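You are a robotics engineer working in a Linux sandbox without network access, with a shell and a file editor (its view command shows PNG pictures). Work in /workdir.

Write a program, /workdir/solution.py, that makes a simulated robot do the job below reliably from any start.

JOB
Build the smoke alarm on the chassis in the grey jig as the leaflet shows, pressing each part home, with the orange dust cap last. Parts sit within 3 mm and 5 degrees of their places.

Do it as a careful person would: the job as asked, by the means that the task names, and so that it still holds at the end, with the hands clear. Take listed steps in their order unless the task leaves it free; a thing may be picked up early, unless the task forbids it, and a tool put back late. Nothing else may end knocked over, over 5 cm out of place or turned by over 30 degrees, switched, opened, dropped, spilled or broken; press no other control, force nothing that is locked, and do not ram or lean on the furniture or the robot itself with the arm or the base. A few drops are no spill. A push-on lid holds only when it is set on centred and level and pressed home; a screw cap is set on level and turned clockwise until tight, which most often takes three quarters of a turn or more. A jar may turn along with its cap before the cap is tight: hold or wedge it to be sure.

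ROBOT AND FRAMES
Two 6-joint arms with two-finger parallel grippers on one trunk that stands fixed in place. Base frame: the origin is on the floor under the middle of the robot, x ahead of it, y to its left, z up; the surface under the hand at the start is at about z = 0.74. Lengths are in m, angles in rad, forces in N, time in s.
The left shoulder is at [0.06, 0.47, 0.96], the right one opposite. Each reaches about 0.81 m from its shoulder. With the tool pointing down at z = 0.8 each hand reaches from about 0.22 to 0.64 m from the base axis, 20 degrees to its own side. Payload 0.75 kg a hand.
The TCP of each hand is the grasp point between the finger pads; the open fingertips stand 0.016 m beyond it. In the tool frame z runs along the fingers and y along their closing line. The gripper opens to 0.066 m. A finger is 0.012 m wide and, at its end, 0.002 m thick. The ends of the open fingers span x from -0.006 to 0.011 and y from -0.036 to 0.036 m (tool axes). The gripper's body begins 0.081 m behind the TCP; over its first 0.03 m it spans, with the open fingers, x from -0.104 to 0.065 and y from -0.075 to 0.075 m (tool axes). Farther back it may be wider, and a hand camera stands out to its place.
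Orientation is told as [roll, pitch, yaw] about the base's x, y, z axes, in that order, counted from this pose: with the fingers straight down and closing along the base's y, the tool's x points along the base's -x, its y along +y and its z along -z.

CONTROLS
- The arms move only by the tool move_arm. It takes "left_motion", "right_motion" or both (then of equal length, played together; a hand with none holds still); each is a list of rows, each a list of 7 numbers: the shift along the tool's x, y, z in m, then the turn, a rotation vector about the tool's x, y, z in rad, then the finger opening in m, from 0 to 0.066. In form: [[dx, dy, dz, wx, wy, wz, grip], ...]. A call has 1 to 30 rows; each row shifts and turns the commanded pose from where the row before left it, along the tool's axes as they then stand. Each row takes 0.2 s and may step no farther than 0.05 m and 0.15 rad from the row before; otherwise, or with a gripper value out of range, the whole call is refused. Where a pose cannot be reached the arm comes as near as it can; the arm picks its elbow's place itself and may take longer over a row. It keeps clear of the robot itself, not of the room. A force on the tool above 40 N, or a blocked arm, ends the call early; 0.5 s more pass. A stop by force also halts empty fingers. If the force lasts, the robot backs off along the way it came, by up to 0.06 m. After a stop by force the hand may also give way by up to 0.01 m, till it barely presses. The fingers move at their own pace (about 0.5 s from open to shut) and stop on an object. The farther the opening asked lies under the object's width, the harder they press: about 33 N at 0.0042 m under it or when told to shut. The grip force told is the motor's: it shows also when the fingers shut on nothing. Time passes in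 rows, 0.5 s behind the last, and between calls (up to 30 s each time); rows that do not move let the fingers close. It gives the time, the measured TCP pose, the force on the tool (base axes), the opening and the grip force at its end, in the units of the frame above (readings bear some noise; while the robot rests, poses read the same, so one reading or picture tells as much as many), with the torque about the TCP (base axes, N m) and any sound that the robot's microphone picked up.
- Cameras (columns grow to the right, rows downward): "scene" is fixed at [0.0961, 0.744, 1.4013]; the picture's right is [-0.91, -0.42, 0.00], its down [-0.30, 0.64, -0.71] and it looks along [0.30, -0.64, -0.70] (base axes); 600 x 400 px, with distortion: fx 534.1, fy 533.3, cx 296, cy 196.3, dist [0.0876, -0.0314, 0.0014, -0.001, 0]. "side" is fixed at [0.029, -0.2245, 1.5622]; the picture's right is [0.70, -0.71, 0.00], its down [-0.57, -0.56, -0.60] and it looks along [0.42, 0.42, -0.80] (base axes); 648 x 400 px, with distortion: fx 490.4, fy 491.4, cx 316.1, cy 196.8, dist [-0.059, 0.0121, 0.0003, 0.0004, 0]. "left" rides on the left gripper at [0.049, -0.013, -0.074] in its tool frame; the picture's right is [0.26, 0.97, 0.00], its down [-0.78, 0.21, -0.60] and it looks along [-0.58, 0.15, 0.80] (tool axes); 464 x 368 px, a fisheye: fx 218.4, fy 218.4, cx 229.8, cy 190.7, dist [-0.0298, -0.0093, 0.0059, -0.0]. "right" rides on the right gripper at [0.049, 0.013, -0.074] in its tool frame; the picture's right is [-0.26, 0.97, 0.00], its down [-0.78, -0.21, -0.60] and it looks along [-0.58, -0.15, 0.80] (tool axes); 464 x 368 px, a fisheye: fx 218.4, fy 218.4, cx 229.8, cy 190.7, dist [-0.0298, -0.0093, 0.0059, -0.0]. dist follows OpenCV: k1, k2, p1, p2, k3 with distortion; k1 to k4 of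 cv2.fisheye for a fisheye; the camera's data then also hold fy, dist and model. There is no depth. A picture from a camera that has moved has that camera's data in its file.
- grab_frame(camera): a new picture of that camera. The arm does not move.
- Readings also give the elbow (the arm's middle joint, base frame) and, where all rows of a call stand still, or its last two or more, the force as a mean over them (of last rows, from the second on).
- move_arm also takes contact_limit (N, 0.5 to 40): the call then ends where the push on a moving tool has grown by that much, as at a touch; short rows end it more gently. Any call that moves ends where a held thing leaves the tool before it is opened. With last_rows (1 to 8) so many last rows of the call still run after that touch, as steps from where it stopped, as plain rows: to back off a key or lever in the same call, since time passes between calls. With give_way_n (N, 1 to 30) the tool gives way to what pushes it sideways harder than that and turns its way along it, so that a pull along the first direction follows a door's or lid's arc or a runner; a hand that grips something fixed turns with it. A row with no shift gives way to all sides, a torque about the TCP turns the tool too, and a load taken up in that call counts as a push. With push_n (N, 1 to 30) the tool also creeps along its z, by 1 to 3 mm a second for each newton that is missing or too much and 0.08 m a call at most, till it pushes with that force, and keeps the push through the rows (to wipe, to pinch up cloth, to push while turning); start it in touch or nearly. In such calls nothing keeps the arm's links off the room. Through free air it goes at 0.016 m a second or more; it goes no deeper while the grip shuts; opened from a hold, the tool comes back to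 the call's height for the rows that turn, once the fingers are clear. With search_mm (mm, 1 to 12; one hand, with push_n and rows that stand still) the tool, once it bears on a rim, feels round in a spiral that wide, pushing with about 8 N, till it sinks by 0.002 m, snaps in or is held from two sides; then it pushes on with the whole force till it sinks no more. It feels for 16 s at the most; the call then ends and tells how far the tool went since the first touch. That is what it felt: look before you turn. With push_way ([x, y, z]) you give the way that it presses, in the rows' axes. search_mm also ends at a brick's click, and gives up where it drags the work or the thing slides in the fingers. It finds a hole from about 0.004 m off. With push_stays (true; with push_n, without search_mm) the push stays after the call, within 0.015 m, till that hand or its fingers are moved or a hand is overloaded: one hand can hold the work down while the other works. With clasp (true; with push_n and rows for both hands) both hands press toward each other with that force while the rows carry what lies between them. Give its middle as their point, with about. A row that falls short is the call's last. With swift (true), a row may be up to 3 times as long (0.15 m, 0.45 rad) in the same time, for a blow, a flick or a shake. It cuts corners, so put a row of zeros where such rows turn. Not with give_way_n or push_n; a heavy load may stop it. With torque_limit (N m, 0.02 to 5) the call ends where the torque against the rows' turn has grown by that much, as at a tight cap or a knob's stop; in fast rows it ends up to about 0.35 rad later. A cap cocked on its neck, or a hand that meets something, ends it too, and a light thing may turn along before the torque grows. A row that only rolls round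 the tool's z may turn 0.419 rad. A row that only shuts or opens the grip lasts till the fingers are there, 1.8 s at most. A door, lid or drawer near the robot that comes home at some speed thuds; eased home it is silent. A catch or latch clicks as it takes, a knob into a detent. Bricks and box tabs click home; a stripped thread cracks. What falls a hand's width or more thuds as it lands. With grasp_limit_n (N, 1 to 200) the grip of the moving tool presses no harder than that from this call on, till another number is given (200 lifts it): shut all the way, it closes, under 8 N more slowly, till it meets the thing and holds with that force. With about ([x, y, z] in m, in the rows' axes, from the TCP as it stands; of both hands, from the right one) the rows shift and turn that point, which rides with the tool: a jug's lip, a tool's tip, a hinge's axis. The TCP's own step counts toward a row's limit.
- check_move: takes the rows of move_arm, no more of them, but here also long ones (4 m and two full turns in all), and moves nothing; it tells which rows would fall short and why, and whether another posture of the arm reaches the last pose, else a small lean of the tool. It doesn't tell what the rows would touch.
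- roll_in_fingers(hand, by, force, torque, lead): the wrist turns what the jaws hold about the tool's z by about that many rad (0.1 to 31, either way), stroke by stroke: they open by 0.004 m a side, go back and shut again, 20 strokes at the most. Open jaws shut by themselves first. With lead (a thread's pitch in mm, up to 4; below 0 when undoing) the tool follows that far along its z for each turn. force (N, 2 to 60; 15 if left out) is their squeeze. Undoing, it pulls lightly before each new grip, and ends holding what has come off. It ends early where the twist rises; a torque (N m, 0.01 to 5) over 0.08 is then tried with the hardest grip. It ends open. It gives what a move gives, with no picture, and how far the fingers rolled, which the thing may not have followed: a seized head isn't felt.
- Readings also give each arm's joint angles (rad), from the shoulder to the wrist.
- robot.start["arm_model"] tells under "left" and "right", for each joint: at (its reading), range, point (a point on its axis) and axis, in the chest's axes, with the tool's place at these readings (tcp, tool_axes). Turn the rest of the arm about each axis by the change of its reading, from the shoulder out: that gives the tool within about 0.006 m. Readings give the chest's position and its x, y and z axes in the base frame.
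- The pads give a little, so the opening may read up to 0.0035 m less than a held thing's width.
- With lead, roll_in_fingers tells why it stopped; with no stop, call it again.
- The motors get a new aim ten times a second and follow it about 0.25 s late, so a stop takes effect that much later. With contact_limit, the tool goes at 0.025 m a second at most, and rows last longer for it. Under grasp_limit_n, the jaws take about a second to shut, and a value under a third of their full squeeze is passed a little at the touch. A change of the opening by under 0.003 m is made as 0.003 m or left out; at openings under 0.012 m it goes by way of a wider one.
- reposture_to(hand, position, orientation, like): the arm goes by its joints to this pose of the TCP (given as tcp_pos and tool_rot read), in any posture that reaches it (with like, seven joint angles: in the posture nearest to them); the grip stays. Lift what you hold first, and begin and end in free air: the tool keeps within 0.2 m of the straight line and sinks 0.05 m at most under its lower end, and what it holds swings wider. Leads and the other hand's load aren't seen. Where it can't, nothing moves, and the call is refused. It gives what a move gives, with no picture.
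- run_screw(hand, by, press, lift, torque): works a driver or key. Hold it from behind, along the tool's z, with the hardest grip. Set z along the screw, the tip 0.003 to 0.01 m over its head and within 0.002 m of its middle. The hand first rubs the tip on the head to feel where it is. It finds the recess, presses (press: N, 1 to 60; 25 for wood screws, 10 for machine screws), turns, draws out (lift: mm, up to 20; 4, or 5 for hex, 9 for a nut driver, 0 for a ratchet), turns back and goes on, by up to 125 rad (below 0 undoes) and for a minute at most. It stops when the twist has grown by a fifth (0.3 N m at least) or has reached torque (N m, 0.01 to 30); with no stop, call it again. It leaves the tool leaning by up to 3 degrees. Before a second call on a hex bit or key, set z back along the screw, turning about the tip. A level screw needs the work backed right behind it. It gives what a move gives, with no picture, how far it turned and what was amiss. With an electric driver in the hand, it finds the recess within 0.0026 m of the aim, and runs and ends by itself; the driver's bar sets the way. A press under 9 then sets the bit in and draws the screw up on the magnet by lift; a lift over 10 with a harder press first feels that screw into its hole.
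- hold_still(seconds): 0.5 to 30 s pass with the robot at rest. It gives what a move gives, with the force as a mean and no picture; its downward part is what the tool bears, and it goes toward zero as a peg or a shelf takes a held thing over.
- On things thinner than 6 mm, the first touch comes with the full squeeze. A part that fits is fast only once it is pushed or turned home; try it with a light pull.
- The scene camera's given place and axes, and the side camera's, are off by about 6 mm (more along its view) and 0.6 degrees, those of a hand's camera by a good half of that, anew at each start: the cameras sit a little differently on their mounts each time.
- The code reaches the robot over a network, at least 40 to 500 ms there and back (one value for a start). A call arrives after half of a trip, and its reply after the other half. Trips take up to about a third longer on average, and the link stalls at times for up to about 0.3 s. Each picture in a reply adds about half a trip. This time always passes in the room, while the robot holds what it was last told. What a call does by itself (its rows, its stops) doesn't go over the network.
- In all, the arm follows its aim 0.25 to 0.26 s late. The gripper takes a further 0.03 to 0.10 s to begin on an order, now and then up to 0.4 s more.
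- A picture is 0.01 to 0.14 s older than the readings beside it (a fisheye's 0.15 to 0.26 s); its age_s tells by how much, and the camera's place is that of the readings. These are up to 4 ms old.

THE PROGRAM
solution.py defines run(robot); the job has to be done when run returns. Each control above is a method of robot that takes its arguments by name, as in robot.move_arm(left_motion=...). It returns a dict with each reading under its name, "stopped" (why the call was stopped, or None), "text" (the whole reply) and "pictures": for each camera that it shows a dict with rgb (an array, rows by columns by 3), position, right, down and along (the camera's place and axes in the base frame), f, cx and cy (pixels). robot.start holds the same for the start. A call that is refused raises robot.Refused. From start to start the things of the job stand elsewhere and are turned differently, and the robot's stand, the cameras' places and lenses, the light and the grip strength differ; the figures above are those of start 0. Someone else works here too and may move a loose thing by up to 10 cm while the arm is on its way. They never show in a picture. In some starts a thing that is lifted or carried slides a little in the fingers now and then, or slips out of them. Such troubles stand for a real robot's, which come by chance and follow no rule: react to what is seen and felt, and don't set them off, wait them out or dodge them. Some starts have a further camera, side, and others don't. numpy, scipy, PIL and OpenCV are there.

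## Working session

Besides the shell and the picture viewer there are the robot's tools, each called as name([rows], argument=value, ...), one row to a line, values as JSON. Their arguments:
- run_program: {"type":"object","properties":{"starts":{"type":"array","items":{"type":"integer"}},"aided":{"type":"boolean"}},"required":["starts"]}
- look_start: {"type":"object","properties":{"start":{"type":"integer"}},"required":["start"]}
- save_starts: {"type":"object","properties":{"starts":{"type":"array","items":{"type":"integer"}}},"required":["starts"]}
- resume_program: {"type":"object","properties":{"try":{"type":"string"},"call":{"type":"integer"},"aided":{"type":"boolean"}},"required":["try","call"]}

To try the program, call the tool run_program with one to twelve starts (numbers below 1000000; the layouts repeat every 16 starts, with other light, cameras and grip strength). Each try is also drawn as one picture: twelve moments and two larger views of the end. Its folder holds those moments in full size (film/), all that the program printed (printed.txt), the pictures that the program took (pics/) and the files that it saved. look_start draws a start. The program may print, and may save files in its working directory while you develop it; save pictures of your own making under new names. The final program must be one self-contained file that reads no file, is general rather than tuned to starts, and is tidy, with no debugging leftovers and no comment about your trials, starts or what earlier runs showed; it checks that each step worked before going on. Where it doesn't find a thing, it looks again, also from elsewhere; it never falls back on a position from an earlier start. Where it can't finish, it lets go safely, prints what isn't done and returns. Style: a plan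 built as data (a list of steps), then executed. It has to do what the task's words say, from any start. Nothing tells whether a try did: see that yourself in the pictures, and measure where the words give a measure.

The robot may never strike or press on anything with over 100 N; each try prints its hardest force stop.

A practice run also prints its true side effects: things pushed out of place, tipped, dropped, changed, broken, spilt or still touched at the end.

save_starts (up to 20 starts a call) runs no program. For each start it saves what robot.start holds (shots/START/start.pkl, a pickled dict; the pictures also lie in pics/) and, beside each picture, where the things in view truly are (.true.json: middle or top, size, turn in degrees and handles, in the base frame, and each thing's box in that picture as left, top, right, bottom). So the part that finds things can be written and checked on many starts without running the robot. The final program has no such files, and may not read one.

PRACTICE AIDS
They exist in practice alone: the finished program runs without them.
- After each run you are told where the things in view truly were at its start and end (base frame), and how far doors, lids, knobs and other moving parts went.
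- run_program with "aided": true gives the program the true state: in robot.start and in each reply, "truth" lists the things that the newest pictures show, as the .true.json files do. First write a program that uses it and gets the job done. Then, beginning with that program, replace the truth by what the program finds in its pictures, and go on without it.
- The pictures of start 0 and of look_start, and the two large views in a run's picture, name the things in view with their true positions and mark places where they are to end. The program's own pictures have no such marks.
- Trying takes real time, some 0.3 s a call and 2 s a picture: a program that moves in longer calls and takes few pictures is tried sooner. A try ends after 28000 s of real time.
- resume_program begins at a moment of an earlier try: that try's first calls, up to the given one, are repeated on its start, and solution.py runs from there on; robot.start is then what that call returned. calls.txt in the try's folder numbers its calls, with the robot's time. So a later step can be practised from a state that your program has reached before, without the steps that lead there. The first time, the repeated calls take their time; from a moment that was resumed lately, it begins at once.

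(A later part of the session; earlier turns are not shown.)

```bash
cd /workdir && cat src/f_planner.py src/h_bench.py src/i_scout.py
```

```text
from e_hand import *  # dev

# ---------------------------------------------------------------- room for the hands, and grasps

AREA = np.array([[0.1, -0.7], [1.0, 0.7]])


def finger_cloud(opening):
    """Points on the outside of the fingers, in the hand's frame."""
    sections = [(0, -5, 5, 2), (-7, -7.5, 6.5, 4.2), (-15, -10.2, 8.2, 6.6), (-25, -13.7, 10.3, 9.8),
                (-38, -18.2, 13, 13.8), (-54, -24, 16.4, 18.8), (-70, -29.7, 24.7, 24)]
    return np.array([(x, side * (opening / MM / 2 - 0.096 * z + out), z) for z, x0, x1, thick in sections
                     for x in (x0, (x0 + x1) / 2, x1) for out in (0, thick) for side in (-1, 1)]) * MM


BODY_CLOUD = np.array(
    [(x, y, z) for z in (-97, -127) for x in (-106, -65, -22, 20, 62) for y in (-75, -37, 0, 37, 75)]
    + [(x, y, -82) for x in (35, 60) for y in (-25, 25)]
    + [(x, y, z) for z in (-170, -215, -250) for x in (-40, 40) for y in (-40, 40)]) * MM


class Relief:
    """The height of what stands on the table, millimetre by millimetre."""

    def __init__(self, ground, things):
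        self.fine = ground.copy()
        for thing in things:
            for solid in thing.kind.solids:
                points = apply(thing.pose, solid.points)
                cells = np.round((points[:, 1::-1] - AREA[0, ::-1]) / MM).astype(np.int32)
                x, y, width, height = cv2.boundingRect(cells)
                patch = self.fine[max(y, 0):y + height, max(x, 0):x + width]
                mask = np.zeros(patch.shape, np.float32)
                if mask.size:
                    cv2.fillConvexPoly(mask, cv2.convexHull(cells) - (max(x, 0), max(y, 0)), points[:, 2].max())
                    np.maximum(patch, mask, out=patch)
        self.grown = {}

    def height(self, points, margin):
        """The greatest height within the margin, in mm, of each point."""
        if margin not in self.grown:
            kernel = disc(margin) if margin < 8 else np.ones((2 * margin + 1,) * 2, np.uint8)
            self.grown[margin] = cv2.dilate(self.fine, kernel)
        cells = np.clip(((points[..., :2] - AREA[0]) / MM + 0.5).astype(int), 0, np.array(self.fine.shape) - 1)
        return self.grown[margin][cells[..., 0], cells[..., 1]]

    def clearance(self, poses, cloud, margin):
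        """How far the cloud stays above everything, for each pose."""
        points = cloud @ np.swapaxes(poses[..., :3, :3], -1, -2) + poses[..., None, :3, 3]
        return (points[..., 2] - self.height(points, margin)).min(-1)


def bare_table():
    return np.full(np.round((AREA[1] - AREA[0]) / MM).astype(int), TABLE, np.float32)


def lean_of(poses):
    return np.arccos(np.clip(-poses[..., 2, 2], -1, 1))


def posture_cost(hand, poses, relief, opening, spare=0.0):
    """What it costs to have the hand at each pose; infinite where it cannot be."""
    cost = np.full(poses.shape[:-2], np.inf)
    steep = lean_of(poses) < 58 * DEG
    cost[steep] = hand.strain(poses[steep], spare)
    able = np.isfinite(cost)
    poses, fingers = poses[able], finger_cloud(opening)
    room = np.where(relief.clearance(poses, BODY_CLOUD, 22) < 4 * MM, np.inf, 0)
    for margin, least, penalty in ((1, 0.4 * MM, 60), (3, 0.4 * MM, 2), (6, 0.4 * MM, 0.7), (1, 2 * MM, 0.5)):
        room += penalty * (relief.clearance(poses, fingers, margin) < least)
    room[(fingers @ poses[:, 2, :3].T + poses[:, 2, 3]).min(0) < TABLE + 0.4 * MM] = np.inf
    sight = np.arccos(-poses[:, 2, :3] @ [-0.5, 0, 0.866])
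    cost[able] += room + (lean_of(poses) / (30 * DEG)) ** 2 + (np.maximum(sight - 45 * DEG, 0) / (30 * DEG)) ** 2
    return cost


def fitting_cost(hand, poses, relief, pinch, lean, spare=0.0):
    """The same at a seat, where the hand opens little and should not lean by more than that."""
    cost = posture_cost(hand, poses, relief, pinch.width + RELEASE, spare)
    return 2 * cost + 0.8 * np.maximum(lean_of(poses) - lean, 0) / DEG


RELEASE = 8 * MM
SPARE = 10 * MM


class Grasps:
    """The hand poses of one pinch in the part's frame. Those of one column are all one to a round part."""

    def __init__(self, kind, pinch):
        self.kind, self.pinch = kind, pinch
        spins = np.arange(0, 360, 15 if pinch.round else 180)
        leans = np.arange(-180, 180, 7.5) if len(kind.rests) > 1 else np.arange(-45, 46, 7.5)
        depths = np.array([2.5, 0, -2][:2 + kind.slender]) * MM
        spin, lean, depth = np.meshgrid(spins * DEG, leans * DEG, depths, indexing="ij")
        R = swing(np.eye(3)[1], np.eye(3)[pinch.axis]) @ rz(spin) @ ry(lean) @ DOWN
        shape = (len(spins), -1) if kind.round and pinch.round else (1, -1)
        self.poses = frame(R, pinch.point + depth[..., None] * R[..., 2]).reshape(*shape, 4, 4)
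        bite = depth * np.abs(np.sin(lean)) + 5 * MM * np.abs(np.cos(lean)) if pinch.round else np.inf
        self.shallow = (0.08 * (depths[0] - depth) ** 2 + np.maximum(2 * MM - bite, 0) ** 2).reshape(shape) / MM ** 2

    def taking(self, hands, part_poses, relief):
        """Costs by part pose, hand, row and column."""
        poses = np.array(part_poses)[:, None, None] @ self.poses
        costs = [posture_cost(hand, poses, relief, self.pinch.opening, SPARE / 2) for hand in hands]
        return np.stack(costs, 1) + self.shallow

    def fitting(self, hands, seat, relief, lean):
        poses = (seat[None] if self.kind.round else self.kind.alike(seat))[:, None, None] @ self.poses
        return np.stack([fitting_cost(hand, poses, relief, self.pinch, lean, SPARE).min((0, 1)) for hand in hands])


@dataclass
class Transfer:
    """One pick: which hand takes the part how, and where it goes if that is not yet its seat."""
    hand: Hand
    pinch: Pinch
    grasp: np.ndarray
    stop: np.ndarray = None


def plan_transfer(hands, thing, seat, lean, stops, relief, shunned):
    """The first transfer of the cheapest chain that brings the thing to its seat by way of the stops.

    A small part may also be taken askew, as it turns square between the pads.
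    """
    sets = [Grasps(thing.kind, pinch) for pinch in thing.kind.pinches]
    twists = np.array([0, -12, 12, -24, 24] if thing.kind.radius < 0.02 else [0])
    skewed = np.array([moved(thing.pose, np.r_[0, 0, 0, twist * DEG * UP], thing.middle) for twist in twists])
    starts = [grasps.taking(hands, skewed, relief) + (twists.reshape(-1, 1, 1, 1) / 8) ** 2 for grasps in sets]
    for (grasps, start), tried in itertools.product(zip(sets, starts), shunned):
        likeness = np.einsum("...ij,ij", (thing.pose @ grasps.poses)[..., :3, :3], tried[:3, :3])
        start += 4 * (likeness > 1 + 2 * np.cos(25 * DEG))
    start = np.concatenate([start.min((0, 2)) for start in starts], -1)
    onward = np.concatenate([grasps.fitting(hands, seat, relief, lean) for grasps in sets], -1)
    via, regrasp = np.full(onward.shape, -1), 30 if thing.kind.slender else 7
    if not (start + onward).min() < regrasp + 3 and len(stops):
        between = np.array([np.concatenate([grasps.taking(hands, [stop], relief).min((0, 2)) for grasps in sets], -1)
                            for stop in stops])
        for _ in range(3):
            through = between + (between + onward).min((1, 2))[:, None, None] + regrasp
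            via = np.where(through.min(0) < onward, through.argmin(0), via)
            onward = np.minimum(through.min(0), onward)
    total = start + onward
    if not np.isfinite(total.min()):
        return None
    hand, column = np.unravel_index(total.argmin(), total.shape)
    stop = stops[via[hand, column]] if via[hand, column] >= 0 else None
    trace("plan", thing.name, hands[hand].side, "cost", total.min(), start[hand, column], "via", stop is not None and apply(stop, thing.kind.middle) / MM)  # dev
    for grasps, start in zip(sets, starts):
        if column < start.shape[3]:
            twist, row = np.unravel_index(start[:, hand, :, column].argmin(), start.shape[::2])
            _T.twist = twists[twist]  # dev
            return Transfer(hands[hand], grasps.pinch, inv(thing.pose) @ skewed[twist] @ grasps.poses[row, column], stop)
        column -= start.shape[3]
from g_survey import *  # dev

# ---------------------------------------------------------------- the bench, and moving over it


class Bench:
    """What stands where, and the ways of the hands between it all."""

    def __init__(self, robot, kinds):
        self.belief = Belief()
        self.hands = [Hand(robot, self.belief, side) for side in SIDE]
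        self.things = {kind: Thing(self.belief, kind) for kind in (CHASSIS, HOLDER, REST, *kinds)}
        self.base, self.fixtures = self.things[CHASSIS], [self.things[HOLDER], self.things[REST]]
        self.parts = [self.things[kind] for kind in kinds]
        for fixture in self.fixtures:
            fixture.solids = fixture.solids[1:]
        self.ground = bare_table() + 0.07
        self.open_table = self.explained = None
        self.parked = set()

    def standing(self):
        return [thing for thing in self.things.values() if thing.pose is not None and not thing.holder]

    def near(self, point, distance=0.06):
        """The things that may show beside the point in a picture."""
        return ([thing for thing in self.standing() if norm(thing.middle - point) < distance + thing.kind.radius]
                + [hand.held for hand in self.hands if hand.held])

    def relief(self, without=None):
        return Relief(self.ground, [thing for thing in self.standing() if thing is not without])

    def explain(self, things, margin=0.014):
        """Strikes the things and their shadows off the map of what is unknown."""
        self.explained = self.explained | footprints(things, margin)
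        self.ground = unknown_heights(self.explained)

    def clear_along(self, hand, path, relief, margin):
        poses = np.array([hand.pose(q) for q in path])
        cloud = finger_cloud(hand.gap)
        if hand.held:
            cloud = np.vstack([cloud, apply(hand.in_hand(), hand.held.kind.points)])
        return min(relief.clearance(poses, cloud, margin).min(), relief.clearance(poses, BODY_CLOUD, 20).min())

    def travel(self, hand, goal):
        """Goes up as far as the way needs, across, and down to the goal."""
        for other in self.hands:
            if other is not hand:
                self.park(other)
        self.parked.discard(hand)
        relief, start = self.relief(), hand.pose()
        for height in np.arange(min(start[2, 3], goal[2, 3]), TABLE + 0.25, 0.01):
            first, second = (raised(T, max(height - T[2, 3], 0)) for T in (start, goal))
            begin = hand.solve(first)[0]
            if self.clear_along(hand, [begin] + hand.line(begin, second, 0.012), relief, 15) > 0.016:
                break
        way = [first] * int(first[2, 3] > start[2, 3] + MM) + [second] * int(second[2, 3] > goal[2, 3] + MM)
        hand.go(*way, goal, still=2)

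    def park(self, hand):
        if hand not in self.parked:
            start = hand.pose()
            rest = frame(rz(SIDE[hand.side] * 0.3) @ DOWN, (0.33, -SIDE[hand.side] * 0.40, 0.96))
            hand.go(raised(start, max(TABLE + 0.11 - start[2, 3], 0.002)), rest, still=0)
            self.parked.add(hand)

    def viewpoint(self, hands, point, distance, unlike=()):
        """The best hand and pose to see the point from, along none of the given lines of sight."""
        spin, lean = np.meshgrid(np.arange(0, 360, 15) * DEG, np.arange(-45, 46, 7.5) * DEG)
        R = (rz(spin) @ ry(lean) @ DOWN).reshape(-1, 3, 3)
        poses = frame(R, point - R @ [0.004 + 0.25 * distance, 0, distance])
        relief, options = self.relief(), []
        room = np.minimum(relief.clearance(poses, finger_cloud(OPEN), 15), relief.clearance(poses, BODY_CLOUD, 25))
        for hand in hands:
            sight = point - (poses @ inv(hand.fingers.pose))[:, :3, 3]
            sight /= norm(sight)[:, None]
            cost = hand.strain(poses) + (np.arccos(-sight[:, 2]) / (35 * DEG)) ** 2 + 0.5 * (lean.ravel() / 0.5) ** 2
            cost += 0.4 * norm(hand.solve(poses)[0] - hand.joints) + (hand in self.parked)
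            cost[room < 0.014] = np.inf
            for line in unlike:
                cost += 6 * np.maximum(1 - np.arccos(np.clip(sight @ line, -1, 1)) / (40 * DEG), 0)
            options.append((cost.min(), hand, poses[cost.argmin()]))
        cost, hand, pose = min(options, key=lambda option: option[0])
        if np.isfinite(cost):
            return hand, pose
        if distance > 0.3:
            raise Setback("there is no room to look")
        return self.viewpoint(hands, point, distance + 0.025, unlike)

    def look_at(self, point, distance, hands=None, unlike=()):
        hand, pose = self.viewpoint(hands or self.hands, point, distance, unlike)
        hand.grip = OPEN
        self.travel(hand, pose)
        return hand.look()
from h_bench import *  # dev

# ---------------------------------------------------------------- finding things

SWEEP = [(0.32, 0.36), (0.56, 0.36), (0.56, 0.12), (0.32, 0.12), (0.32, -0.34), (0.56, -0.34), (0.56, -0.11), (0.32, -0.11)]


class Scout(Bench):
    def sweep(self, points, distance):
        """Pictures from above the points, each taken by the hand of its side."""
        views = []
        for x, y in points:
            with contextlib.suppress(Setback):
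                views.append(self.look_at(np.array([x, y, TABLE]), distance, [self.hands[int(y < 0)]]))
        if not views:
            raise Setback("the hands could not look about")
        return views

    def survey(self):
        """Measures the fingers and the arms' errors, and finds everything on the table."""
        for hand in self.hands:
            self.park(hand)
            hand.find_fingers(hand.look())
            for opening in (0.04, 0.02, OPEN):
                hand.set_grip(opening)
                hand.look().observe(hand.fingers, least=0.3)
        views = self.sweep(SWEEP, 0.2)
        chart = Chart(views)
        self.ground = unknown_heights(chart.bare)
        self.explained = chart.bare
        if not any(self.find_chassis(place) for _, place in chart.candidates(CHASSIS, self.ground[::2, ::2] < TABLE + 0.1, 3)):
            raise Setback("the chassis was not found")
        for hand in sorted(self.hands, key=lambda hand: hand in self.parked):
            self.calibrate(hand)
        trace_survey(self, views)  # dev
        self.take_stock(Chart(views))

    def find_chassis(self, place):
        self.base.pose = None
        view = self.look_at(place, 0.16)
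        fit = view.recognise(self.base, place, [], 0.05)
        if fit.score > 0.55:
            view.adopt(self.base, fit)
            self.base.rest_on([TABLE], np.inf)
            self.explain([self.base])
        return fit.score > 0.55

    def calibrate(self, hand):
        """Views of the chassis from several sides tell how far the arm is from its readings."""
        lines, good = [], 0
        for distance in (0.15, 0.11, 0.08, 0.11, 0.13, 0.09):
            view = self.look_at(self.base.middle, distance, [hand], lines)
            lines.append(view.sight(self.base.middle))
            good += view.observe(self.base, least=0.55)
            if good == 4:
                return
        raise Setback(f"the {hand.side} hand's camera did not make out the chassis")

    def table_edge(self):
        ahead = np.abs(GRID[0, :, 1] - self.base.middle[1]) < 0.3
        return np.median(GRID[(self.open_table & (GRID[..., 0] > 0.17)).argmax(0)[ahead], 0, 0])

    def odds(self):
        """Where a part may lie: on the table about the chassis, and not on what stands tall."""
        far = np.maximum(norm(GRID - self.base.middle) - 0.35, 0)
        on_table = GRID[..., 0] > self.table_edge() + 0.008
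        return np.exp(-(far / 0.15) ** 2) * (self.ground[::2, ::2] < TABLE + 0.065) * on_table

    def support(self, kind, place):
        """The height of what a part of that kind would lie on."""
        under = [thing for thing in self.standing() if thing.fitted or thing not in self.parts]
        offsets = np.random.default_rng(0).normal(0, 0.45 * kind.radius, (200, 2))
        return np.percentile(Relief(bare_table(), under).height(place[:2] + offsets, 0), 60)

    def take_stock(self, chart):
        """Gives each thing the place on the chart that fits it best, the large ones first."""
        self.open_table = self.explained = chart.bare
        self.explain([self.base])
        odds = self.odds()
        for fixture in self.fixtures:
            score, pose = chart.fixture(fixture.kind, odds * ~footprints(self.standing(), 0))
            trace("fixture", fixture.name, score, pose[:2, 3] / MM, np.arctan2(pose[1, 0], pose[0, 0]) / DEG)  # dev
            if score > (0.35 if fixture.kind is HOLDER else 0.48):
                fixture.put(pose, spread(2 * MM, 1))
        for least in (0.22, 0.06):
            unplaced = sorted((part for part in self.parts if part.pose is None), key=lambda part: -part.kind.radius)
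            for _, group in itertools.groupby(unplaced, lambda part: part.kind.small or part):
                self.place(list(group), chart, odds, least)
        self.explain(self.standing())

    def place(self, parts, chart, odds, least):
        """Shares out the likely places among parts of one size so that they match best together."""
        odds = odds * ~footprints([thing for thing in self.standing() if thing not in self.fixtures], 0.004)

        def sightings(part):
            yield 0, None, None, None
            for score, place in chart.candidates(part.kind, odds, 6 if part.kind.slender else 3):
                for view in chart.views_of(place)[:2]:
                    fit = view.recognise(part, place, self.near(place), 0.012, self.support(part.kind, place))
                    if score * fit.proof > least:
                        yield score * fit.proof, place, view, fit

        def worth(choice):
            pairs = itertools.combinations([place for score, place, _, _ in choice if score], 2)
            return all(norm(a - b) > 0.016 for a, b in pairs) * sum(sighting[0] for sighting in choice)

        for part, (score, _, view, fit) in zip(parts, max(itertools.product(*map(sightings, parts)), key=worth)):
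            if score:
                view.adopt(part, fit)
                part.rest_on([self.support(part.kind, part.middle)], np.inf)
                trace("stock", part.name, score, part.middle / MM)  # dev

    def examine(self, part, place):
        """Takes the part's pose about a place, from two sides; tells whether it is there."""
        kind, distance = part.kind, 0.035 + 0.8 * part.kind.radius
        view = self.look_at(place, distance + 0.015)
        others = [thing for thing in self.near(place) if thing.identified or thing not in self.parts
                  or norm(thing.middle - place) > 0.012]
        self.observe_alarm(view, place)
        support = self.support(kind, place)
        fit = view.recognise(part, place, others, 0.025, support)
        if part.identified and part.pose is not None:
            followed = view.match(part, others)
            fit = followed if followed.proof > fit.proof - 0.05 else fit
        if fit.proof < 0.25 or fit.outline < 0.5:
            return False
        place = apply(view.camera @ fit.pose, kind.middle)
        for rival in self.parts:
            if not (part.identified or rival.identified or rival is part) and abs(np.log(rival.kind.radius / kind.radius)) < 0.16:
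                rival_fit = view.recognise(rival, place, others, 0.003, support)
                if rival_fit.proof > fit.proof + 0.02 and rival_fit.outline > 0.6:
                    if rival_fit.proof > 0.48:
                        part.pose = None if rival.pose is None else kind.resting(kind.rests[0], 0, rival.middle)
                        view.adopt(rival, rival_fit)
                    trace("RIVAL", part.name, fit.proof, rival.name, rival_fit.proof)  # dev
                    return False
        view.adopt(part, fit)
        second = self.look_at(part.middle, distance, [view.hand], [view.sight(part.middle)])
        self.observe_alarm(second, part.middle)
        if not second.observe(part, others):
            return False
        if kind.small:
            self.tell_ends(part, [view, second], others)
        holder = self.things[HOLDER]
        beside = holder.pose is None or Relief(bare_table(), [holder]).height(part.middle, 12) > TABLE
        if kind.slender:
            part.rest_on([], 25)
        if support < TABLE + 0.016:
            part.rest_on([TABLE, TABLE + 6 * MM][:1 + beside])
        part.identified = True
        self.explain([part], 0.024)
        self.open_table = self.open_table | footprints([part], 0.014)
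        trace_truth(self, part)  # dev
        return True

    def tell_ends(self, part, views, others):
        """Makes sure which end of a small part is which, with more views if it lies so that they look alike."""
        lying, votes = abs(part.pose[2, 2]) < 0.5, np.zeros(2)
        for count in range(4):
            if count == len(views):
                if votes[1] > 6 or not lying:
                    break
                views.append(self.look_at(part.middle, 0.04, unlike=[view.sight(part.middle) for view in views]))
            fit = views[count].match(part, others)
            if fit.score > 0.4:
                votes += views[count].matcher(part, fit.pose, others, 12).compare(fit.pose, part.kind.upended(fit.pose))
        trace("ENDS", part.name, lying, votes, len(views))  # dev
        if votes[0] < (0 if lying else -0.25 * votes[1] - 1):
            part.put(part.kind.upended(part.pose), spread(2 * MM, 3))

    def observe_alarm(self, view, place):
        """Refines the poses of the chassis and of the large parts on it, if the picture is of that place."""
        if norm(place - self.base.middle) < 0.07:
            covered = self.things[COVER].fitted
            for thing in (self.base, self.things[COVER if covered else BOARD]):
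                if thing is self.base or thing.fitted:
                    view.observe(thing, self.near(self.base.middle, 0.03), least=0.4)

    def find(self, part):
        """Looks for the part where it was, then round that place, then all over the table."""
        last = self.base.middle if part.pose is None else part.middle
        if any(part.pose is not None and self.examine(part, part.middle) for _ in range(2)):
            return
        part.pose = None
        around = last[:2] + 0.06 * np.array([(-1, 0), (0.5, 0.87), (0.5, -0.87)])
        for points, distance in ((around, 0.16), (SWEEP, 0.2), (np.add(SWEEP, (0.04, -0.06)), 0.15)):
            chart = Chart(self.sweep(points, distance))
            others = [thing for thing in self.standing() if thing not in self.fixtures]
            odds = self.odds() * (1 - 0.4 * footprints(others, 0.004))
            for score, place in chart.candidates(part.kind, odds, 4):
                trace("search", part.name, score, place / MM)  # dev
                if score > 0.3 and self.examine(part, place):
                    return
                part.pose = None
        raise Setback(f"the {part.name} was not found")
```

```bash
cd /workdir && cat src/c_models.py src/d_world.py
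```

```text
from b_vision import *  # dev

# ---------------------------------------------------------------- the things of the job, in mm

WHITE, GREY, DARK, BLACK = (175, 172, 182), (66, 68, 72), (48, 50, 54), (30, 31, 35)
RED, ORANGE, YELLOW, BRASS = (145, 28, 28), (185, 90, 38), (170, 138, 36), (165, 125, 30)
GREEN, BLUE, STEEL = (38, 82, 55), (42, 72, 142), (170, 170, 170)
WOOD, PINK = (165, 148, 108), (170, 122, 140)


def prism(outline, z0, z1, colour):
    return Convex([(x, y, z) for x, y in outline for z in (z0, z1)], colour)


def block(x, y, width, depth, z0, z1, colour):
    return prism([(x + i * width / 2, y + j * depth / 2) for i in (-1, 1) for j in (-1, 1)], z0, z1, colour)


def rod(x, y, radius, z0, z1, colour):
    return Lathe([(0, z0), (radius, z0), (radius, z1), (0, z1)], colour, (x, y, 0))


def tube(x, y, inner, outer, z0, z1, colour):
    return Lathe([(inner, z0), (outer, z0), (outer, z1), (inner, z1), (inner, z0)], colour, (x, y, 0))


def chassis_solids():
    return [
        block(0, 0, 124.9, 114.9, 0, 7.8, GREY), block(0, 0, 164, 24.3, 0, 4, GREY),
        rod(-72.2, 0, 4.3, 4, 6.5, STEEL), rod(72.2, 0, 4.3, 4, 6.5, STEEL),
        Lathe([(50.5, 14.3), (50.5, 17.4), (47, 17.4), (47, 23.8), (44.1, 23.8), (44.1, 17.9), (0, 17.9)], WHITE),
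        *[block(x, 0, 4.1, 40, 17, 20.6, WHITE) for x in (-32, 0, 28)],
        *[block(x, 29.75, 5.4, 2.7, 17, 23.7, WHITE) for x in (-21, 15)],
        Lathe([(3.1, 17), (3.1, 24.2), (0.8, 26.9), (0, 26.9)], WHITE, (34.5, 22.4, 0)),
        tube(-19.55, -33.85, 3.4, 5, 17, 29.2, [DARK, DARK, GREY, (22, 22, 24)]),
        tube(19.55, -33.85, 3.4, 5, 17, 29.2, [RED, RED, (165, 40, 38), (65, 10, 10)]),
        *[rod(x, -33.85, 3.4, 17.9, 18.4, BLACK) for x in (-19.55, 19.55)],
        block(0, -48.85, 3.7, 3.7, 14.3, 17.6, RED)]


def board_solids():
    outline = [(-39.9, -17.4), (-39.9, 17.2), (-31.7, 27.6), (22.3, 27.6), (40.2, 10.2), (40.2, -17.4),
               (32.1, -27.6), (-31.8, -27.6)]
    chips = [(-13.8, 23.5, 5.7, 2.7), (8.2, 24, 7.8, 2.5), (-11.8, -23.7, 8.5, 4), (4.1, -24.1, 3.5, 2.8),
             (14.1, -23.1, 4.6, 4.8)]
    solids = [prism(outline, 0, 1.6, GREEN), tube(0, 0, 17.7, 19.5, 1, 3.4, BLACK),
              tube(30.6, 0, 8.5, 9.6, 1, 5.4, BLACK), block(-30.5, 0, 12.1, 36.8, 1, 2.7, DARK),
              block(-30.5, 19.1, 10.5, 0.9, 1, 14.7, RED), block(-30.5, -19.1, 10.5, 0.9, 1, 14.7, STEEL)]
    solids += [block(-30.5 + x, y, 2.2, 3.5, 1, 7.9, BLACK) for x in (-9.9, 9.9) for y in (-11, 11)]
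    solids += [block(*chip, 1, 3.8, DARK) for chip in chips]
    for y, colour in ((-6.8, YELLOW), (6.8, BLUE)):
        for side in (-1, 1):
            solids += [block(side * 7, y, 1.6, 11.6, 1, 5.5, colour), block(0, y + side * 5, 12.4, 1.6, 1, 5.5, colour)]
    return solids


def optic_solids(colour):
    return [block(0, 0, 12, 8, 0, 16, colour),
            Lathe([(0, -4.1), (2.1, -4.1), (2.1, 4.1), (0, 4.1)], (18, 18, 20), (0, 0, 11), rx(np.pi / 2))]


def cover_solids():
    holes = [(-19.7, -33.8, 5.4), (19.5, -33.8, 4)]
    return [
        Lathe([(50.5, 0), (50.5, 24.6), (48.7, 27.7), (23.8, 29.7)], WHITE, holes=holes),
        Lathe([(23.8, 29.7), (23.8, 47.4), (21.7, 49), (0, 49)], WHITE),
        block(0, 0, 33.9, 18.8, 48, 49.1, (130, 45, 48)), block(0, -50.1, 3.8, 1.2, 0.7, 19.8, RED),
        *[block(0, y, 22.8, 4.5, 48, 49.15, (165, 100, 105)) for y in (-3.4, 3.4)],
        *[Lathe([(r, 28), (r, 26.5), (r, 15), (0, 15)], [WHITE, BLACK, BLACK], (x, y, 0)) for x, y, r in holes],
        *[Lathe([(r + 0.6, 29.8), (r - 0.6, 29.8)], BLACK, arc=14 * DEG) for r in (32.9, 36.3, 39.8)]]


def holder_solids():
    shaded = (120, 80, 92)
    solids = [block(0, 0, 124, 236, 0, 6, PINK)]
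    solids += [block(x, y, 2.5, 3.5, 6, 15, shaded) for x in (21, 41) for y in (18, 39)]
    for x in (-31, 31):
        solids += [tube(x, -30.5, 3.5, 5.7, 6, 13.8, [shaded, shaded, PINK, DARK]), rod(x, -30.5, 3.5, 6, 6.2, DARK)]
        solids += [block(x + i * 7.7, -87, 2, 13.4, 6, 11, shaded) for i in (-1, 1)]
        solids += [block(x, -87 + i * 5.7, 17.4, 2, 6, 11, shaded) for i in (-1, 1)]
    return solids


def cup_solids(radius, inner, height, colours):
    """A round part that is open at the bottom."""
    return [Lathe([(0, height - 2), (inner, height - 2), (inner, 0), (radius, 0), (radius, height), (0, height)],
                  colours)]


def finger_solids(gap):
    """Both fingers in the hand's frame, whose origin lies between the very tips."""
    pieces = [[(-5, 0, 2), (5, 0, 2), (16.4, -54.1, 18.8), (7.2, -59.4, 20.4), (0, -14.9, 6.6)],
              [(-5, 0, 2), (0, 0, 2), (0.5, -14.9, 6.6), (-24.7, -72.9, 24.7), (-29.7, -70.8, 24)],
              [(16.4, -54.1, 18.8), (24.4, -63.7, 19.8), (24.7, -71, 18.5), (19.9, -76.5, 18.5), (18, -67, 18.5),
               (7.2, -59.4, 18.8)],
              [(-23.7, -72.9, 18.5), (16.8, -72.9, 18.5), (-23.7, -96, 18.5), (16.8, -96, 18.5)]]
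    inner = gap / MM / 2 + 0.2
    return [Convex([(x, side * (inner - 0.096 * z + out), z) for x, z, thick in piece for out in (0, thick)],
                   (30, 29, 29)) for piece in pieces for side in (-1, 1)]


ON_SIDE, ON_BACK, ON_HEAD = np.eye(3)
STANDING = -ON_HEAD
ROUND_RESTS = STANDING, ON_BACK, ON_HEAD
BOX_RESTS = ON_BACK, STANDING, ON_SIDE, ON_HEAD
ROUND = 48


@dataclass
class Pinch:
    """A way to close on a part: along which of its axes, on what width and about which point."""
    axis: int
    width: float
    point: tuple
    thin_walled: bool = False

    def __post_init__(self):
        self.width, self.point = self.width * MM, np.array(self.point) * MM
        self.opening = min(self.width + 16 * MM, OPEN)
        self.squeeze, self.give = (14, 9 * MM) if self.thin_walled else (200, 4.5 * MM)


@dataclass(eq=False)
class Kind:
    """A sort of part: how it looks and rests, and where the fingers take it."""
    name: str
    solids: list
    rests: tuple = (STANDING,)
    pinches: tuple = ()
    symmetry: int = 1

    def __post_init__(self):
        self.round = self.symmetry == ROUND
        self.points = points_of(self.solids)
        self.middle = (self.points.min(0) + self.points.max(0)) / 2
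        self.radius = norm(self.points - self.middle).max()
        self.girth = np.median(np.ptp(self.points, axis=0))
        for pinch in self.pinches:
            pinch.round = pinch.thin_walled or self.round and pinch.axis != 2
        self.small = self.radius < 0.012
        self.slender = np.ptp(self.points[:, 2]) > 3 * np.ptp(self.points[:, 0])

    def upended(self, pose):
        """The pose with the part turned end for end."""
        return pose @ frame(rx(np.pi), 2 * self.middle * UP)

    def resting(self, down, yaw, place=(0, 0), support=TABLE):
        """The pose with that side down on a level support."""
        R = rz(yaw) @ swing(down, -UP)
        height = ((self.points - self.middle) @ down).max()
        return frame(R, np.r_[place[:2], support + height] - R @ self.middle)

    def alike(self, pose):
        """The poses that are all one to the part."""
        return pose @ frame(rz(np.arange(0, 360, 360 / self.symmetry) * DEG))

    def ways_to_rest(self, place=(0, 0), support=TABLE, step=30):
        yaws = np.arange(0, 360, 15 if self.radius > 0.04 else step) * DEG
        return [self.resting(down, yaw, place, support) for down in self.rests
                for yaw in (yaws[:1] if self.round and down[2] else yaws)]


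OPTIC_PINCHES = Pinch(0, 12, (0, -0.8, 10)), Pinch(1, 8, (0, 0, 10.5)), Pinch(2, 16, (0, -0.8, 8))
CHASSIS = Kind("chassis", chassis_solids())
HOLDER = Kind("parts holder", holder_solids())
REST = Kind("board rest", [block(0, 0, 100, 40, 0, 4, PINK)] + [block(x, 0, 8, 40, 4, 14, PINK) for x in (-26, 26)])
BOARD = Kind("circuit board", board_solids(), pinches=(Pinch(1, 39.1, (-30.5, 0, 8)),))
SENSOR = Kind("yellow sensor", optic_solids(YELLOW), BOX_RESTS, OPTIC_PINCHES, 2)
EMITTER = Kind("blue emitter", optic_solids(BLUE), BOX_RESTS, OPTIC_PINCHES, 2)
CELL = Kind("cell", [Lathe([(0, -16.6), (8, -16.6), (8, 8.3), (8, 15.9), (2.3, 15.9), (2.3, 17), (0, 17)],
                           [(190, 190, 192)] * 2 + [RED] * 2 + [STEEL] * 2)],
            (ON_BACK, STANDING), (Pinch(1, 16, (0, 0, 0)), Pinch(2, 33.6, (0, 0, 0.2))), ROUND)
HORN = Kind("horn", [Lathe([(0, 0), (8, 0), (8, 14), (2, 14), (0, 14)], [BRASS] * 3 + [BLACK], polished=True)],
            ROUND_RESTS, (Pinch(1, 16, (0, 0, 8.5)), Pinch(2, 14, (0, 0, 7))), ROUND)
CHAMBER = Kind("smoke chamber", cup_solids(17, 15.5, 25.7, [(15, 15, 16)] * 2 + [BLACK, (20, 20, 22), (40, 41, 46)]),
               ROUND_RESTS, (Pinch(1, 34, (0, 0, 16)),), ROUND)
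SCREEN = Kind("insect screen", [tube(0, 0, 17.5, 19, 0, 19, [(135,) * 3, 0.95, (135,) * 3, 0.8])],
              (STANDING, ON_BACK), (Pinch(1, 38, (0, 0, 13)),), ROUND)
PIPE = Kind("light pipe", [rod(0, 0, 2.9, 0, 31, (155, 42, 40))],
            (STANDING, ON_BACK), (Pinch(1, 5.8, (0, 0, 21)),), ROUND)
PLUNGER = Kind("test plunger", [Lathe([(0, 0), (3, 0), (3, 12.4), (4.5, 12.4), (4.5, 32), (0, 32)], GREY)],
               ROUND_RESTS, (Pinch(1, 9, (0, 0, 22)),), ROUND)
COVER = Kind("cover", cover_solids(), pinches=(Pinch(1, 47.6, (0, 0, 39), True),))
CAP = Kind("dust cap", cup_solids(27, 24.5, 20.8, ORANGE), ROUND_RESTS, (Pinch(1, 54, (0, 0, 11), True),), ROUND)
from c_models import *  # dev

# ---------------------------------------------------------------- what is known, and how well


class Belief:
    """One Kalman filter over the errors of the arms and the poses of the things."""

    def __init__(self):
        self.covariance = np.zeros((0, 0))
        self.members = []

    def join(self, member, covariance):
        n, m = len(self.covariance), len(covariance)
        self.covariance = np.pad(self.covariance, (0, m))
        member.slot = slice(n, n + m)
        self.members.append(member)
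        self.reset(member, covariance)

    def reset(self, member, covariance):
        self.covariance[member.slot], self.covariance[:, member.slot] = 0, 0
        self.covariance[member.slot, member.slot] = covariance

    def widen(self, member, covariance):
        self.covariance[member.slot, member.slot] += covariance

    def rows(self, *blocks):
        """A measurement's Jacobian from pairs of a member and its block."""
        J = np.zeros((6, len(self.covariance)))
        for member, part in blocks:
            J[:, member.slot] += part
        return J

    def doubt(self, J):
        return J @ self.covariance @ J.T

    def surprise(self, J, information, pull):
        """The squared distance, in deviations, of a measurement from what was expected."""
        residual = np.linalg.lstsq(information, pull, rcond=1e-9)[0]
        return residual @ np.linalg.solve(np.eye(6) + information @ self.doubt(J), pull)

    def update(self, J, information, pull):
        """Takes in a measurement given as its information and that times its residual."""
        gain = self.covariance @ J.T @ np.linalg.inv(np.eye(6) + information @ self.doubt(J))
        change = gain @ pull
        self.covariance = self.covariance - gain @ information @ J @ self.covariance
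        self.covariance = (self.covariance + self.covariance.T) / 2
        for member in self.members:
            member.correct(change[member.slot])


class Thing:
    """A rigid thing. Its pose is in the base frame, or in the camera's frame of the hand that holds it."""

    def __init__(self, belief, kind):
        self.belief, self.kind, self.name = belief, kind, kind.name
        self.solids = kind.solids
        self.pose = self.holder = None
        self.fitted = self.identified = False
        belief.join(self, spread(0.1, 30))

    @property
    def middle(self):
        return apply(self.pose, self.kind.middle)

    def put(self, pose, covariance, holder=None):
        if self.kind.symmetry == 2 and not holder:
            pose = min(self.kind.alike(pose), key=lambda twin: twin[2, 0] + twin[2, 1])
        self.pose, self.holder = pose, holder
        self.belief.reset(self, covariance)

    def correct(self, change):
        if self.pose is not None:
            self.pose = moved(self.pose, change, self.middle)

    def tie(self, carrier, pose, covariance):
        """Takes the thing as fixed to its carrier, at about that pose."""
        self.put(pose, spread(0.1, 30))
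        lever = jacobian(lambda step: moved(carrier.pose, step, carrier.middle), np.zeros(6), self.middle)
        self.belief.update(self.belief.rows((self, np.eye(6)), (carrier, -lever)), np.linalg.inv(covariance), np.zeros(6))

    def world_pose(self):
        return self.holder.camera() @ self.pose if self.holder else self.pose

    def nearest_rest(self):
        """The nearest way of resting: the side that is down, and the rotation that lays it level."""
        R = self.pose[:3, :3]
        if self.kind.round:
            below = R.T @ -UP
            R = R @ rz(np.arctan2(-below[0], below[1]))
        down = min(self.kind.rests, key=lambda side: (R @ side)[2])
        return down, swing(R @ down, -UP)

    def rest_on(self, supports, limit=14):
        """Takes the thing as level, and as on one of the supports if any are named, if what was seen allows it."""
        down, level = self.nearest_rest()
        bottom = self.middle[2] - ((self.kind.points - self.kind.middle) @ down).max()
        J = self.belief.rows((self, np.eye(6)))
        information = np.diag([0, 0, bool(supports) / (0.3 * MM), 1 / (0.4 * DEG), 1 / (0.4 * DEG), 0]) ** 2
        pulls = [information @ np.r_[0, 0, z - bottom, logm(level)] for z in supports or [bottom]]
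        pull = min(pulls, key=lambda pull: self.belief.surprise(J, information, pull))
        trace("rest", self.name, [self.belief.surprise(J, information, p) for p in pulls], (bottom - TABLE) / MM, logm(level) / DEG)  # dev
        if self.belief.surprise(J, information, pull) < limit:
            self.belief.update(J, information, pull)


class View:
    """A picture with its lens and, from a hand's camera, that hand."""
    lenses = {}

    def __init__(self, picture, hand=None):
        key = picture["f"], picture["cx"], picture["cy"], picture["rgb"].shape
        if key not in View.lenses:
            View.lenses[key] = Lens(picture)
        self.lens, self.rgb, self.hand = View.lenses[key], picture["rgb"], hand
        axes = np.array([picture["right"], picture["down"], picture["along"]]).T
        self.stated = frame(Rotation.from_matrix(axes).as_matrix(), picture["position"])
        if hand:
            self.joints = inverse(hand.side, self.stated @ inv(hand.mount))[0]
            self.fingers = finger_solids(hand.gap)

    @property
    def camera(self):
        return self.hand.camera(self.joints) if self.hand else self.stated

    @property
    def up(self):
        return self.camera[2, :3]

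    def sight(self, point):
        return (point - self.camera[:3, 3]) / norm(point - self.camera[:3, 3])

    def sees(self, thing):
        return thing.pose is not None and thing.holder in (None, self.hand)

    def pose_of(self, thing):
        return thing.pose if thing.holder else inv(self.camera) @ thing.pose

    def rows(self, thing):
        """How the thing's pose in this picture depends on what is not known exactly."""
        if thing.holder:
            return thing.belief.rows((thing, np.eye(6)))
        into_camera = np.kron(np.eye(2), self.camera[:3, :3].T)
        arm = jacobian(lambda errors: self.hand.camera(self.joints, errors), self.hand.errors, thing.middle)
        return thing.belief.rows((thing, into_camera), (self.hand, -into_camera @ arm))

    def matcher(self, thing, pose, others, margin):
        bodies = [(other.solids, self.pose_of(other)) for other in others if other is not thing and self.sees(other)]
        if thing is not self.hand.fingers:
            bodies.append((self.fingers, self.hand.fingers.pose))
        return Matcher(self, thing.solids, thing.kind.middle, pose, bodies, margin, UP if thing.kind.round else None)

    def match(self, thing, others=(), leeway=0):
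        """Fits the thing near where it is expected."""
        expected = self.pose_of(thing)
        doubt = thing.belief.doubt(self.rows(thing)) + leeway
        pixels = self.lens.focal[0] / norm(apply(expected, thing.kind.middle)) * np.sqrt(
            np.trace(doubt[:3, :3]) / 2 + np.trace(doubt[3:, 3:]) * thing.kind.radius ** 2 / 4)
        reach = int(min(3 * pixels + 2, 70))
        matcher = self.matcher(thing, expected, others, 12 + reach)
        if not matcher.visible:
            return Fit(expected)
        start = matcher.slide(expected, reach)[0] if pixels > 5 and not thing.holder else expected
        levels = [COARSE] * int(pixels > 3) + [MEDIUM, FINE]
        covariance = 4 * doubt + spread(0.5 * MM, 0.5)
        fit = matcher.align(start, expected, covariance, levels)
        fit.pull = (fit.information + np.linalg.inv(covariance)) @ step_to(
            fit.pose, expected, apply(expected, thing.kind.middle))
        trace_fit(self, thing, matcher, fit, expected, pixels, others, doubt)  # dev
        return fit

    def evidence(self, thing, fit):
        """A fit as a measurement, trusted no more than the thing's size in the picture warrants."""
        sight = apply(fit.pose, thing.kind.middle)
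        distance = norm(sight)
        size = self.lens.focal[0] * thing.kind.radius / distance
        floor = spread(0.0012 * distance, (0.45 / size + 0.002) / DEG)
        floor[:3, :3] += np.outer(sight, sight) * (1.2 * distance / self.lens.focal[0] / thing.kind.girth + 0.001) ** 2
        tilt = (140 if thing.kind.slender else 35) / size ** 2
        floor[3:, 3:] += (np.eye(3) - np.outer(sight, sight) / distance ** 2) * tilt ** 2
        soften = np.linalg.inv(np.eye(6) + fit.information @ floor * (4 if thing is self.hand.held else 1))
        return self.rows(thing), soften @ fit.information, soften @ fit.pull

    def surprise(self, thing, fit):
        return thing.belief.surprise(*self.evidence(thing, fit))

    def accept(self, thing, fit):
        thing.belief.update(*self.evidence(thing, fit))

    def observe(self, thing, others=(), least=0.45):
        """Refines the thing's pose from this picture; tells whether it was there."""
        fit = self.match(thing, others)
        if fit.score >= least:
            self.accept(thing, fit)
        return fit.score >= least

    def recognise(self, thing, place, others, reach, support=TABLE):
        """The best fit of the thing about a place, in any way that it can rest; upside down is less likely."""
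        poses = [inv(self.camera) @ pose for pose in thing.kind.ways_to_rest(place, support)]
        pixels = int(min(reach * self.lens.focal[0] / norm(apply(poses[0], thing.kind.middle)), 90))
        matcher = self.matcher(thing, poses[0], others, 25 + pixels)
        tries = sorted([matcher.slide(pose, pixels) for pose in poses if matcher.visible], key=lambda found: -found[1])
        fits, sides = [Fit(poses[0])], set()
        for rank, (pose, _) in enumerate(tries):
            side = tuple(np.round(self.up @ pose[:3, :3]))
            if rank > 2 and side in sides:
                continue
            sides.add(side)
            matcher = self.matcher(thing, pose, others, 16)
            if matcher.visible:
                fits.append(matcher.align(pose, pose, spread(6 * MM, 15), [COARSE, MEDIUM, FINE]))
        trace("  recognise", thing.name, [(f.score, f.proof) for f in fits[1:]]); self.fits = fits[1:]  # dev
        return max(fits, key=lambda fit: fit.proof * (0.88 if self.up @ fit.pose[:3, 2] < -0.7 else 1))

    def adopt(self, thing, fit):
        """Takes a fit as all that is known of the thing."""
        thing.put(self.camera @ fit.pose, spread(40 * MM, 12))
        fit.pull = np.zeros(6)
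        self.accept(thing, fit)
```

```bash
cd /workdir && cat tq.sh tg.sh; ls -d */ | head -30; for s in 37 40 36; do echo "== $s"; ./tg.sh 026_start$s 'DONE|SETBACK|press|seek|heard|DEPTH' 150 | head -70; done
```

```text
#!/bin/bash
# tq.sh run_start from to [pattern] [width]
awk -F'|' -v a=$2 -v b=$3 '$1>=a&&$1<=b' runs/$1/trace.txt | grep -E "${4:-plan|gripped|in hand|fitting cost|OFFSET|DESCEND|press|tip at|TRUTH|DONE|SETBACK|REPLY|RIVAL|search}" | sed 's/^\([0-9]*\)|[0-9]*|[0-9]*/\1/' | cut -c1-${5:-130}
#!/bin/bash
# tg.sh run_start pattern [width]
grep -E "$2" runs/$1/trace.txt | cut -c1-${3:-170}
fits/
pics/
runs/
shots/
src/
src_bak_0525/
start0/
v/
== 37
58|290|72 press 13 [-2.3 2 15.3]
58|294|72 REPLY heard: snap
58|294|72 press 20 [-2.6 2.3 19.3]
58|299|72 DONE circuit board True
99|525|91 press 12 [-5.7 4.2 15.9]
100|526|92 DEPTH [0.85 0.06 0.13] False
100|545|92 seek 18 [2.5 -7.4 9.7] False
101|546|92 DEPTH [1.2 0.45 0.03] False
101|550|92 REPLY heard: snap
101|550|92 press 26 [-0.4 -5.7 25.2]
102|551|93 DEPTH [0.97 0.36 -2.61] True
102|556|93 DONE yellow sensor True
145|796|113 REPLY heard: snap
145|796|113 press 12 [-2.7 0.5 13.6]
146|797|114 DEPTH [0.66 -0.02 -0.89] True
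146|802|114 DONE blue emitter True
168|891|124 REPLY heard: snap
171|900|126 DONE cell True
195|988|137 press 12 [1 -1.8 12.7]
196|989|138 DEPTH [0.76 -0.4 0.33] False
196|1008|138 seek 18 [4.9 -4.1 9.1] False
197|1010|138 DEPTH [1.7 -1.47 -0.76] False
197|1013|138 REPLY heard: snap
197|1013|138 press 26 [13 -12.5 25]
198|1015|139 DEPTH [0.96 -0.89 -1.89] True
198|1020|139 DONE horn True
220|1114|151 press 12 [-0.4 0.1 14.3]
221|1115|151 DEPTH [-0.26 1.17 3.88] False
221|1125|151 REPLY the left tool went since the first touch: [-0.0003, -0.0004, -0.0039] / heard: snap / stopped in row 3 (left hand): it sank and bea
221|1125|151 seek 18 [3.4 -2.4 2.9] True
222|1126|152 DEPTH [-0.08 -0.44 -0.23] True
222|1132|152 DONE smoke chamber True
252|1246|164 press 8 [-1.8 -1.2 9.8]
253|1247|164 DEPTH [0.6 0.07 0.21] False
255|1264|167 DONE insect screen False
286|1383|181 press 8 [0.5 0.2 8.4]
287|1384|182 DEPTH [-0.01 -0.68 1.68] False
289|1396|183 DONE light pipe False
317|1501|196 press 8 [-1.4 2 9.6]
318|1502|197 DEPTH [0.63 -0.96 0.2] False
320|1515|198 DONE test plunger False
347|1613|211 press 8 [-2.9 3.8 9.6]
348|1614|211 DEPTH [-0.06 -1.49 -0.45] False
352|1656|215 press 13 [-1.5 1.3 14.6]
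352|1660|215 REPLY heard: snap
352|1660|215 press 20 [5.6 -4.8 21.3]
352|1664|215 DONE cover True
377|1758|229 press 8 [-4.6 5.7 11.2]
378|1760|229 DEPTH [0.6 -1.28 -1.09] False
382|1811|235 press 13 [-3.1 3.2 16.6]
382|1815|235 press 20 [-4.3 4.1 22.4]
382|1820|235 press 26 [-4.3 3.2 24.4]
382|1824|235 press 32 [-5.2 4.9 29.4]
386|1869|240 press 13 [-1.3 1.6 15.2]
386|1873|240 press 20 [4.2 -3.3 24.5]
386|1877|240 press 26 [4.3 -4.1 28.4]
386|1881|240 press 32 [1.5 -1.8 34]
405|1969|258 press 8 [-4.2 5.4 9.9]
406|1970|259 DEPTH [1.97 -0.58 -0.26] False
410|2016|264 press 13 [4.2 -3.1 16.1]
410|2020|264 press 20 [-1.3 2.3 19.5]
410|2025|264 press 26 [4.6 -4.2 28.5]
410|2029|264 press 32 [5 -4.6 34.6]
414|2069|269 press 13 [1.8 -1.3 15.5]
414|2073|269 press 20 [1.3 -0.7 22.5]
414|2077|269 press 26 [-0.4 1.1 24.3]
433|2164|286 press 8 [-3.1 4.2 8.2]
434|2165|287 DEPTH [1.19 -0.27 1.31] False
438|2211|292 press 13 [-3.9 3.8 15.9]
438|2215|292 press 20 [2 -1.3 22.5]
== 40
52|294|79 REPLY heard: snap
52|294|79 press 13 [-1 0.7 15.2]
52|299|79 DONE circuit board True
96|570|100 REPLY heard: snap
96|570|100 press 12 [6.6 4.1 13.8]
97|571|100 DEPTH [2.38 0.05 -1.53] True
97|578|100 DONE yellow sensor True
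145|854|125 press 12 [2 -1.6 13.8]
146|855|125 DEPTH [0.29 0.54 2.53] False
146|874|125 seek 18 [5.5 4.5 7.7] False
147|875|126 DEPTH [1.49 5.1 3.1] False
147|879|126 press 26 [17.7 10.3 26.5]
148|881|127 DEPTH [0.74 1.82 2.8] False
148|885|127 REPLY heard: pop
168|951|136 REPLY heard: snap
168|951|136 press 12 [3 -1.9 13.1]
169|953|137 DEPTH [-0.34 -0.22 -1.24] True
169|959|137 DONE blue emitter True
193|1061|151 REPLY heard: snap
196|1073|153 DONE cell True
249|1386|178 press 12 [6.1 4.8 13.7]
250|1387|179 DEPTH [0.7 -0.01 1.12] False
250|1406|179 seek 18 [14.7 13.2 7.4] False
251|1408|179 DEPTH [0.18 -0.62 1.09] False
251|1412|180 press 26 [15.1 14.6 23.6]
252|1413|180 DEPTH [-8.27 -7.84 -3.47] False
253|1420|181 SETBACK the horn has turned in the fingers 
265|1512|187 SETBACK the horn has turned in the fingers 
298|1725|202 REPLY heard: snap
298|1725|202 press 12 [4.8 3.6 14.2]
299|1727|202 DEPTH [0.58 0.46 0.32] True
299|1732|202 DONE horn True
== 36
60|340|82 press 13 [6.6 5.5 15.4]
60|344|82 REPLY heard: snap
60|344|82 press 20 [0.4 -1.1 19]
60|349|82 DONE circuit board True
109|648|108 press 12 [6.9 6.3 12.8]
110|649|108 DEPTH [0.29 0.47 1.17] False
110|668|108 seek 18 [-6.2 -3.7 10.2] False
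111|670|109 DEPTH [5.77 2.69 2.08] False
111|674|109 press 26 [0.3 -1.4 24.1]
112|676|110 DEPTH [4.2 3.52 -0.53] False
113|684|110 SETBACK the yellow sensor cannot go in as it is held 
142|833|123 REPLY heard: snap
142|833|123 press 12 [2.4 -0.2 13.8]
143|835|124 DEPTH [0.75 0.47 -0.16] True
143|841|124 DONE yellow sensor True
188|1105|145 REPLY heard: snap
188|1105|145 press 12 [9.9 7 9.6]
189|1107|145 DEPTH [0.09 -0.43 -1.49] True
189|1113|145 DONE blue emitter True
198|1179|150 SETBACK the cell has turned in the fingers 
208|1269|153 SETBACK the cell has turned in the fingers 
233|1413|164 REPLY heard: snap
233|1413|164 press 12 [8.3 5.1 8.4]
234|1415|165 DEPTH [1.37 -1.53 -0.49] True
234|1421|165 DONE cell True
267|1611|178 REPLY heard: snap
267|1611|178 press 12 [4.7 2.6 14.5]
268|1612|178 DEPTH [1.04 0.92 -0.61] True
268|1618|178 DONE horn True
305|1822|194 press 12 [4.7 5.8 15.5]
306|1823|195 DEPTH [0.3 0.04 2.9] False
306|1842|195 seek 18 [7.1 2.2 8.4] False
307|1844|195 DEPTH [0.37 1.42 1.65] False
307|1848|195 REPLY heard: snap
307|1848|195 press 26 [10.2 9.2 21.7]
308|1849|196 DEPTH [-0.65 -1.63 0.61] True
308|1855|196 DONE smoke chamber True
338|1984|209 press 8 [3.9 3.4 11.8]
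339|1986|209 DEPTH [0.97 0.3 0.85] False
341|2003|212 DONE insect screen False
370|2128|223 press 8 [1.3 0.9 12.1]
371|2130|224 DEPTH [-0.12 0.74 1.55] False
373|2144|225 DONE light pipe False
402|2273|236 press 8 [2.5 -2.3 11.7]
403|2275|236 DEPTH [0.75 -1.23 -0.51] False
405|2299|238 DONE test plunger False
431|2421|250 press 8 [-2.5 2.9 10.5]
432|2423|251 DEPTH [-1.81 5.42 3.36] False
432|2443|251 seek 9 [1.2 -2.9 11] False
433|2444|251 DEPTH [3.26 -1.77 0.21] False
437|2509|255 press 13 [4.9 3.6 15.7]
437|2514|255 press 20 [1.2 -0.9 19.8]
437|2518|255 REPLY heard: snap
437|2518|255 press 26 [5.8 5 25.9]
437|2523|255 DONE cover True
463|2640|267 press 8 [1.2 -0.7 10.7]
464|2641|267 DEPTH [1.18 1.37 2.35] False
468|2696|271 REPLY heard: snap
468|2696|271 press 13 [-2.7 -3 15.2]
468|2700|271 DONE dust cap True
```

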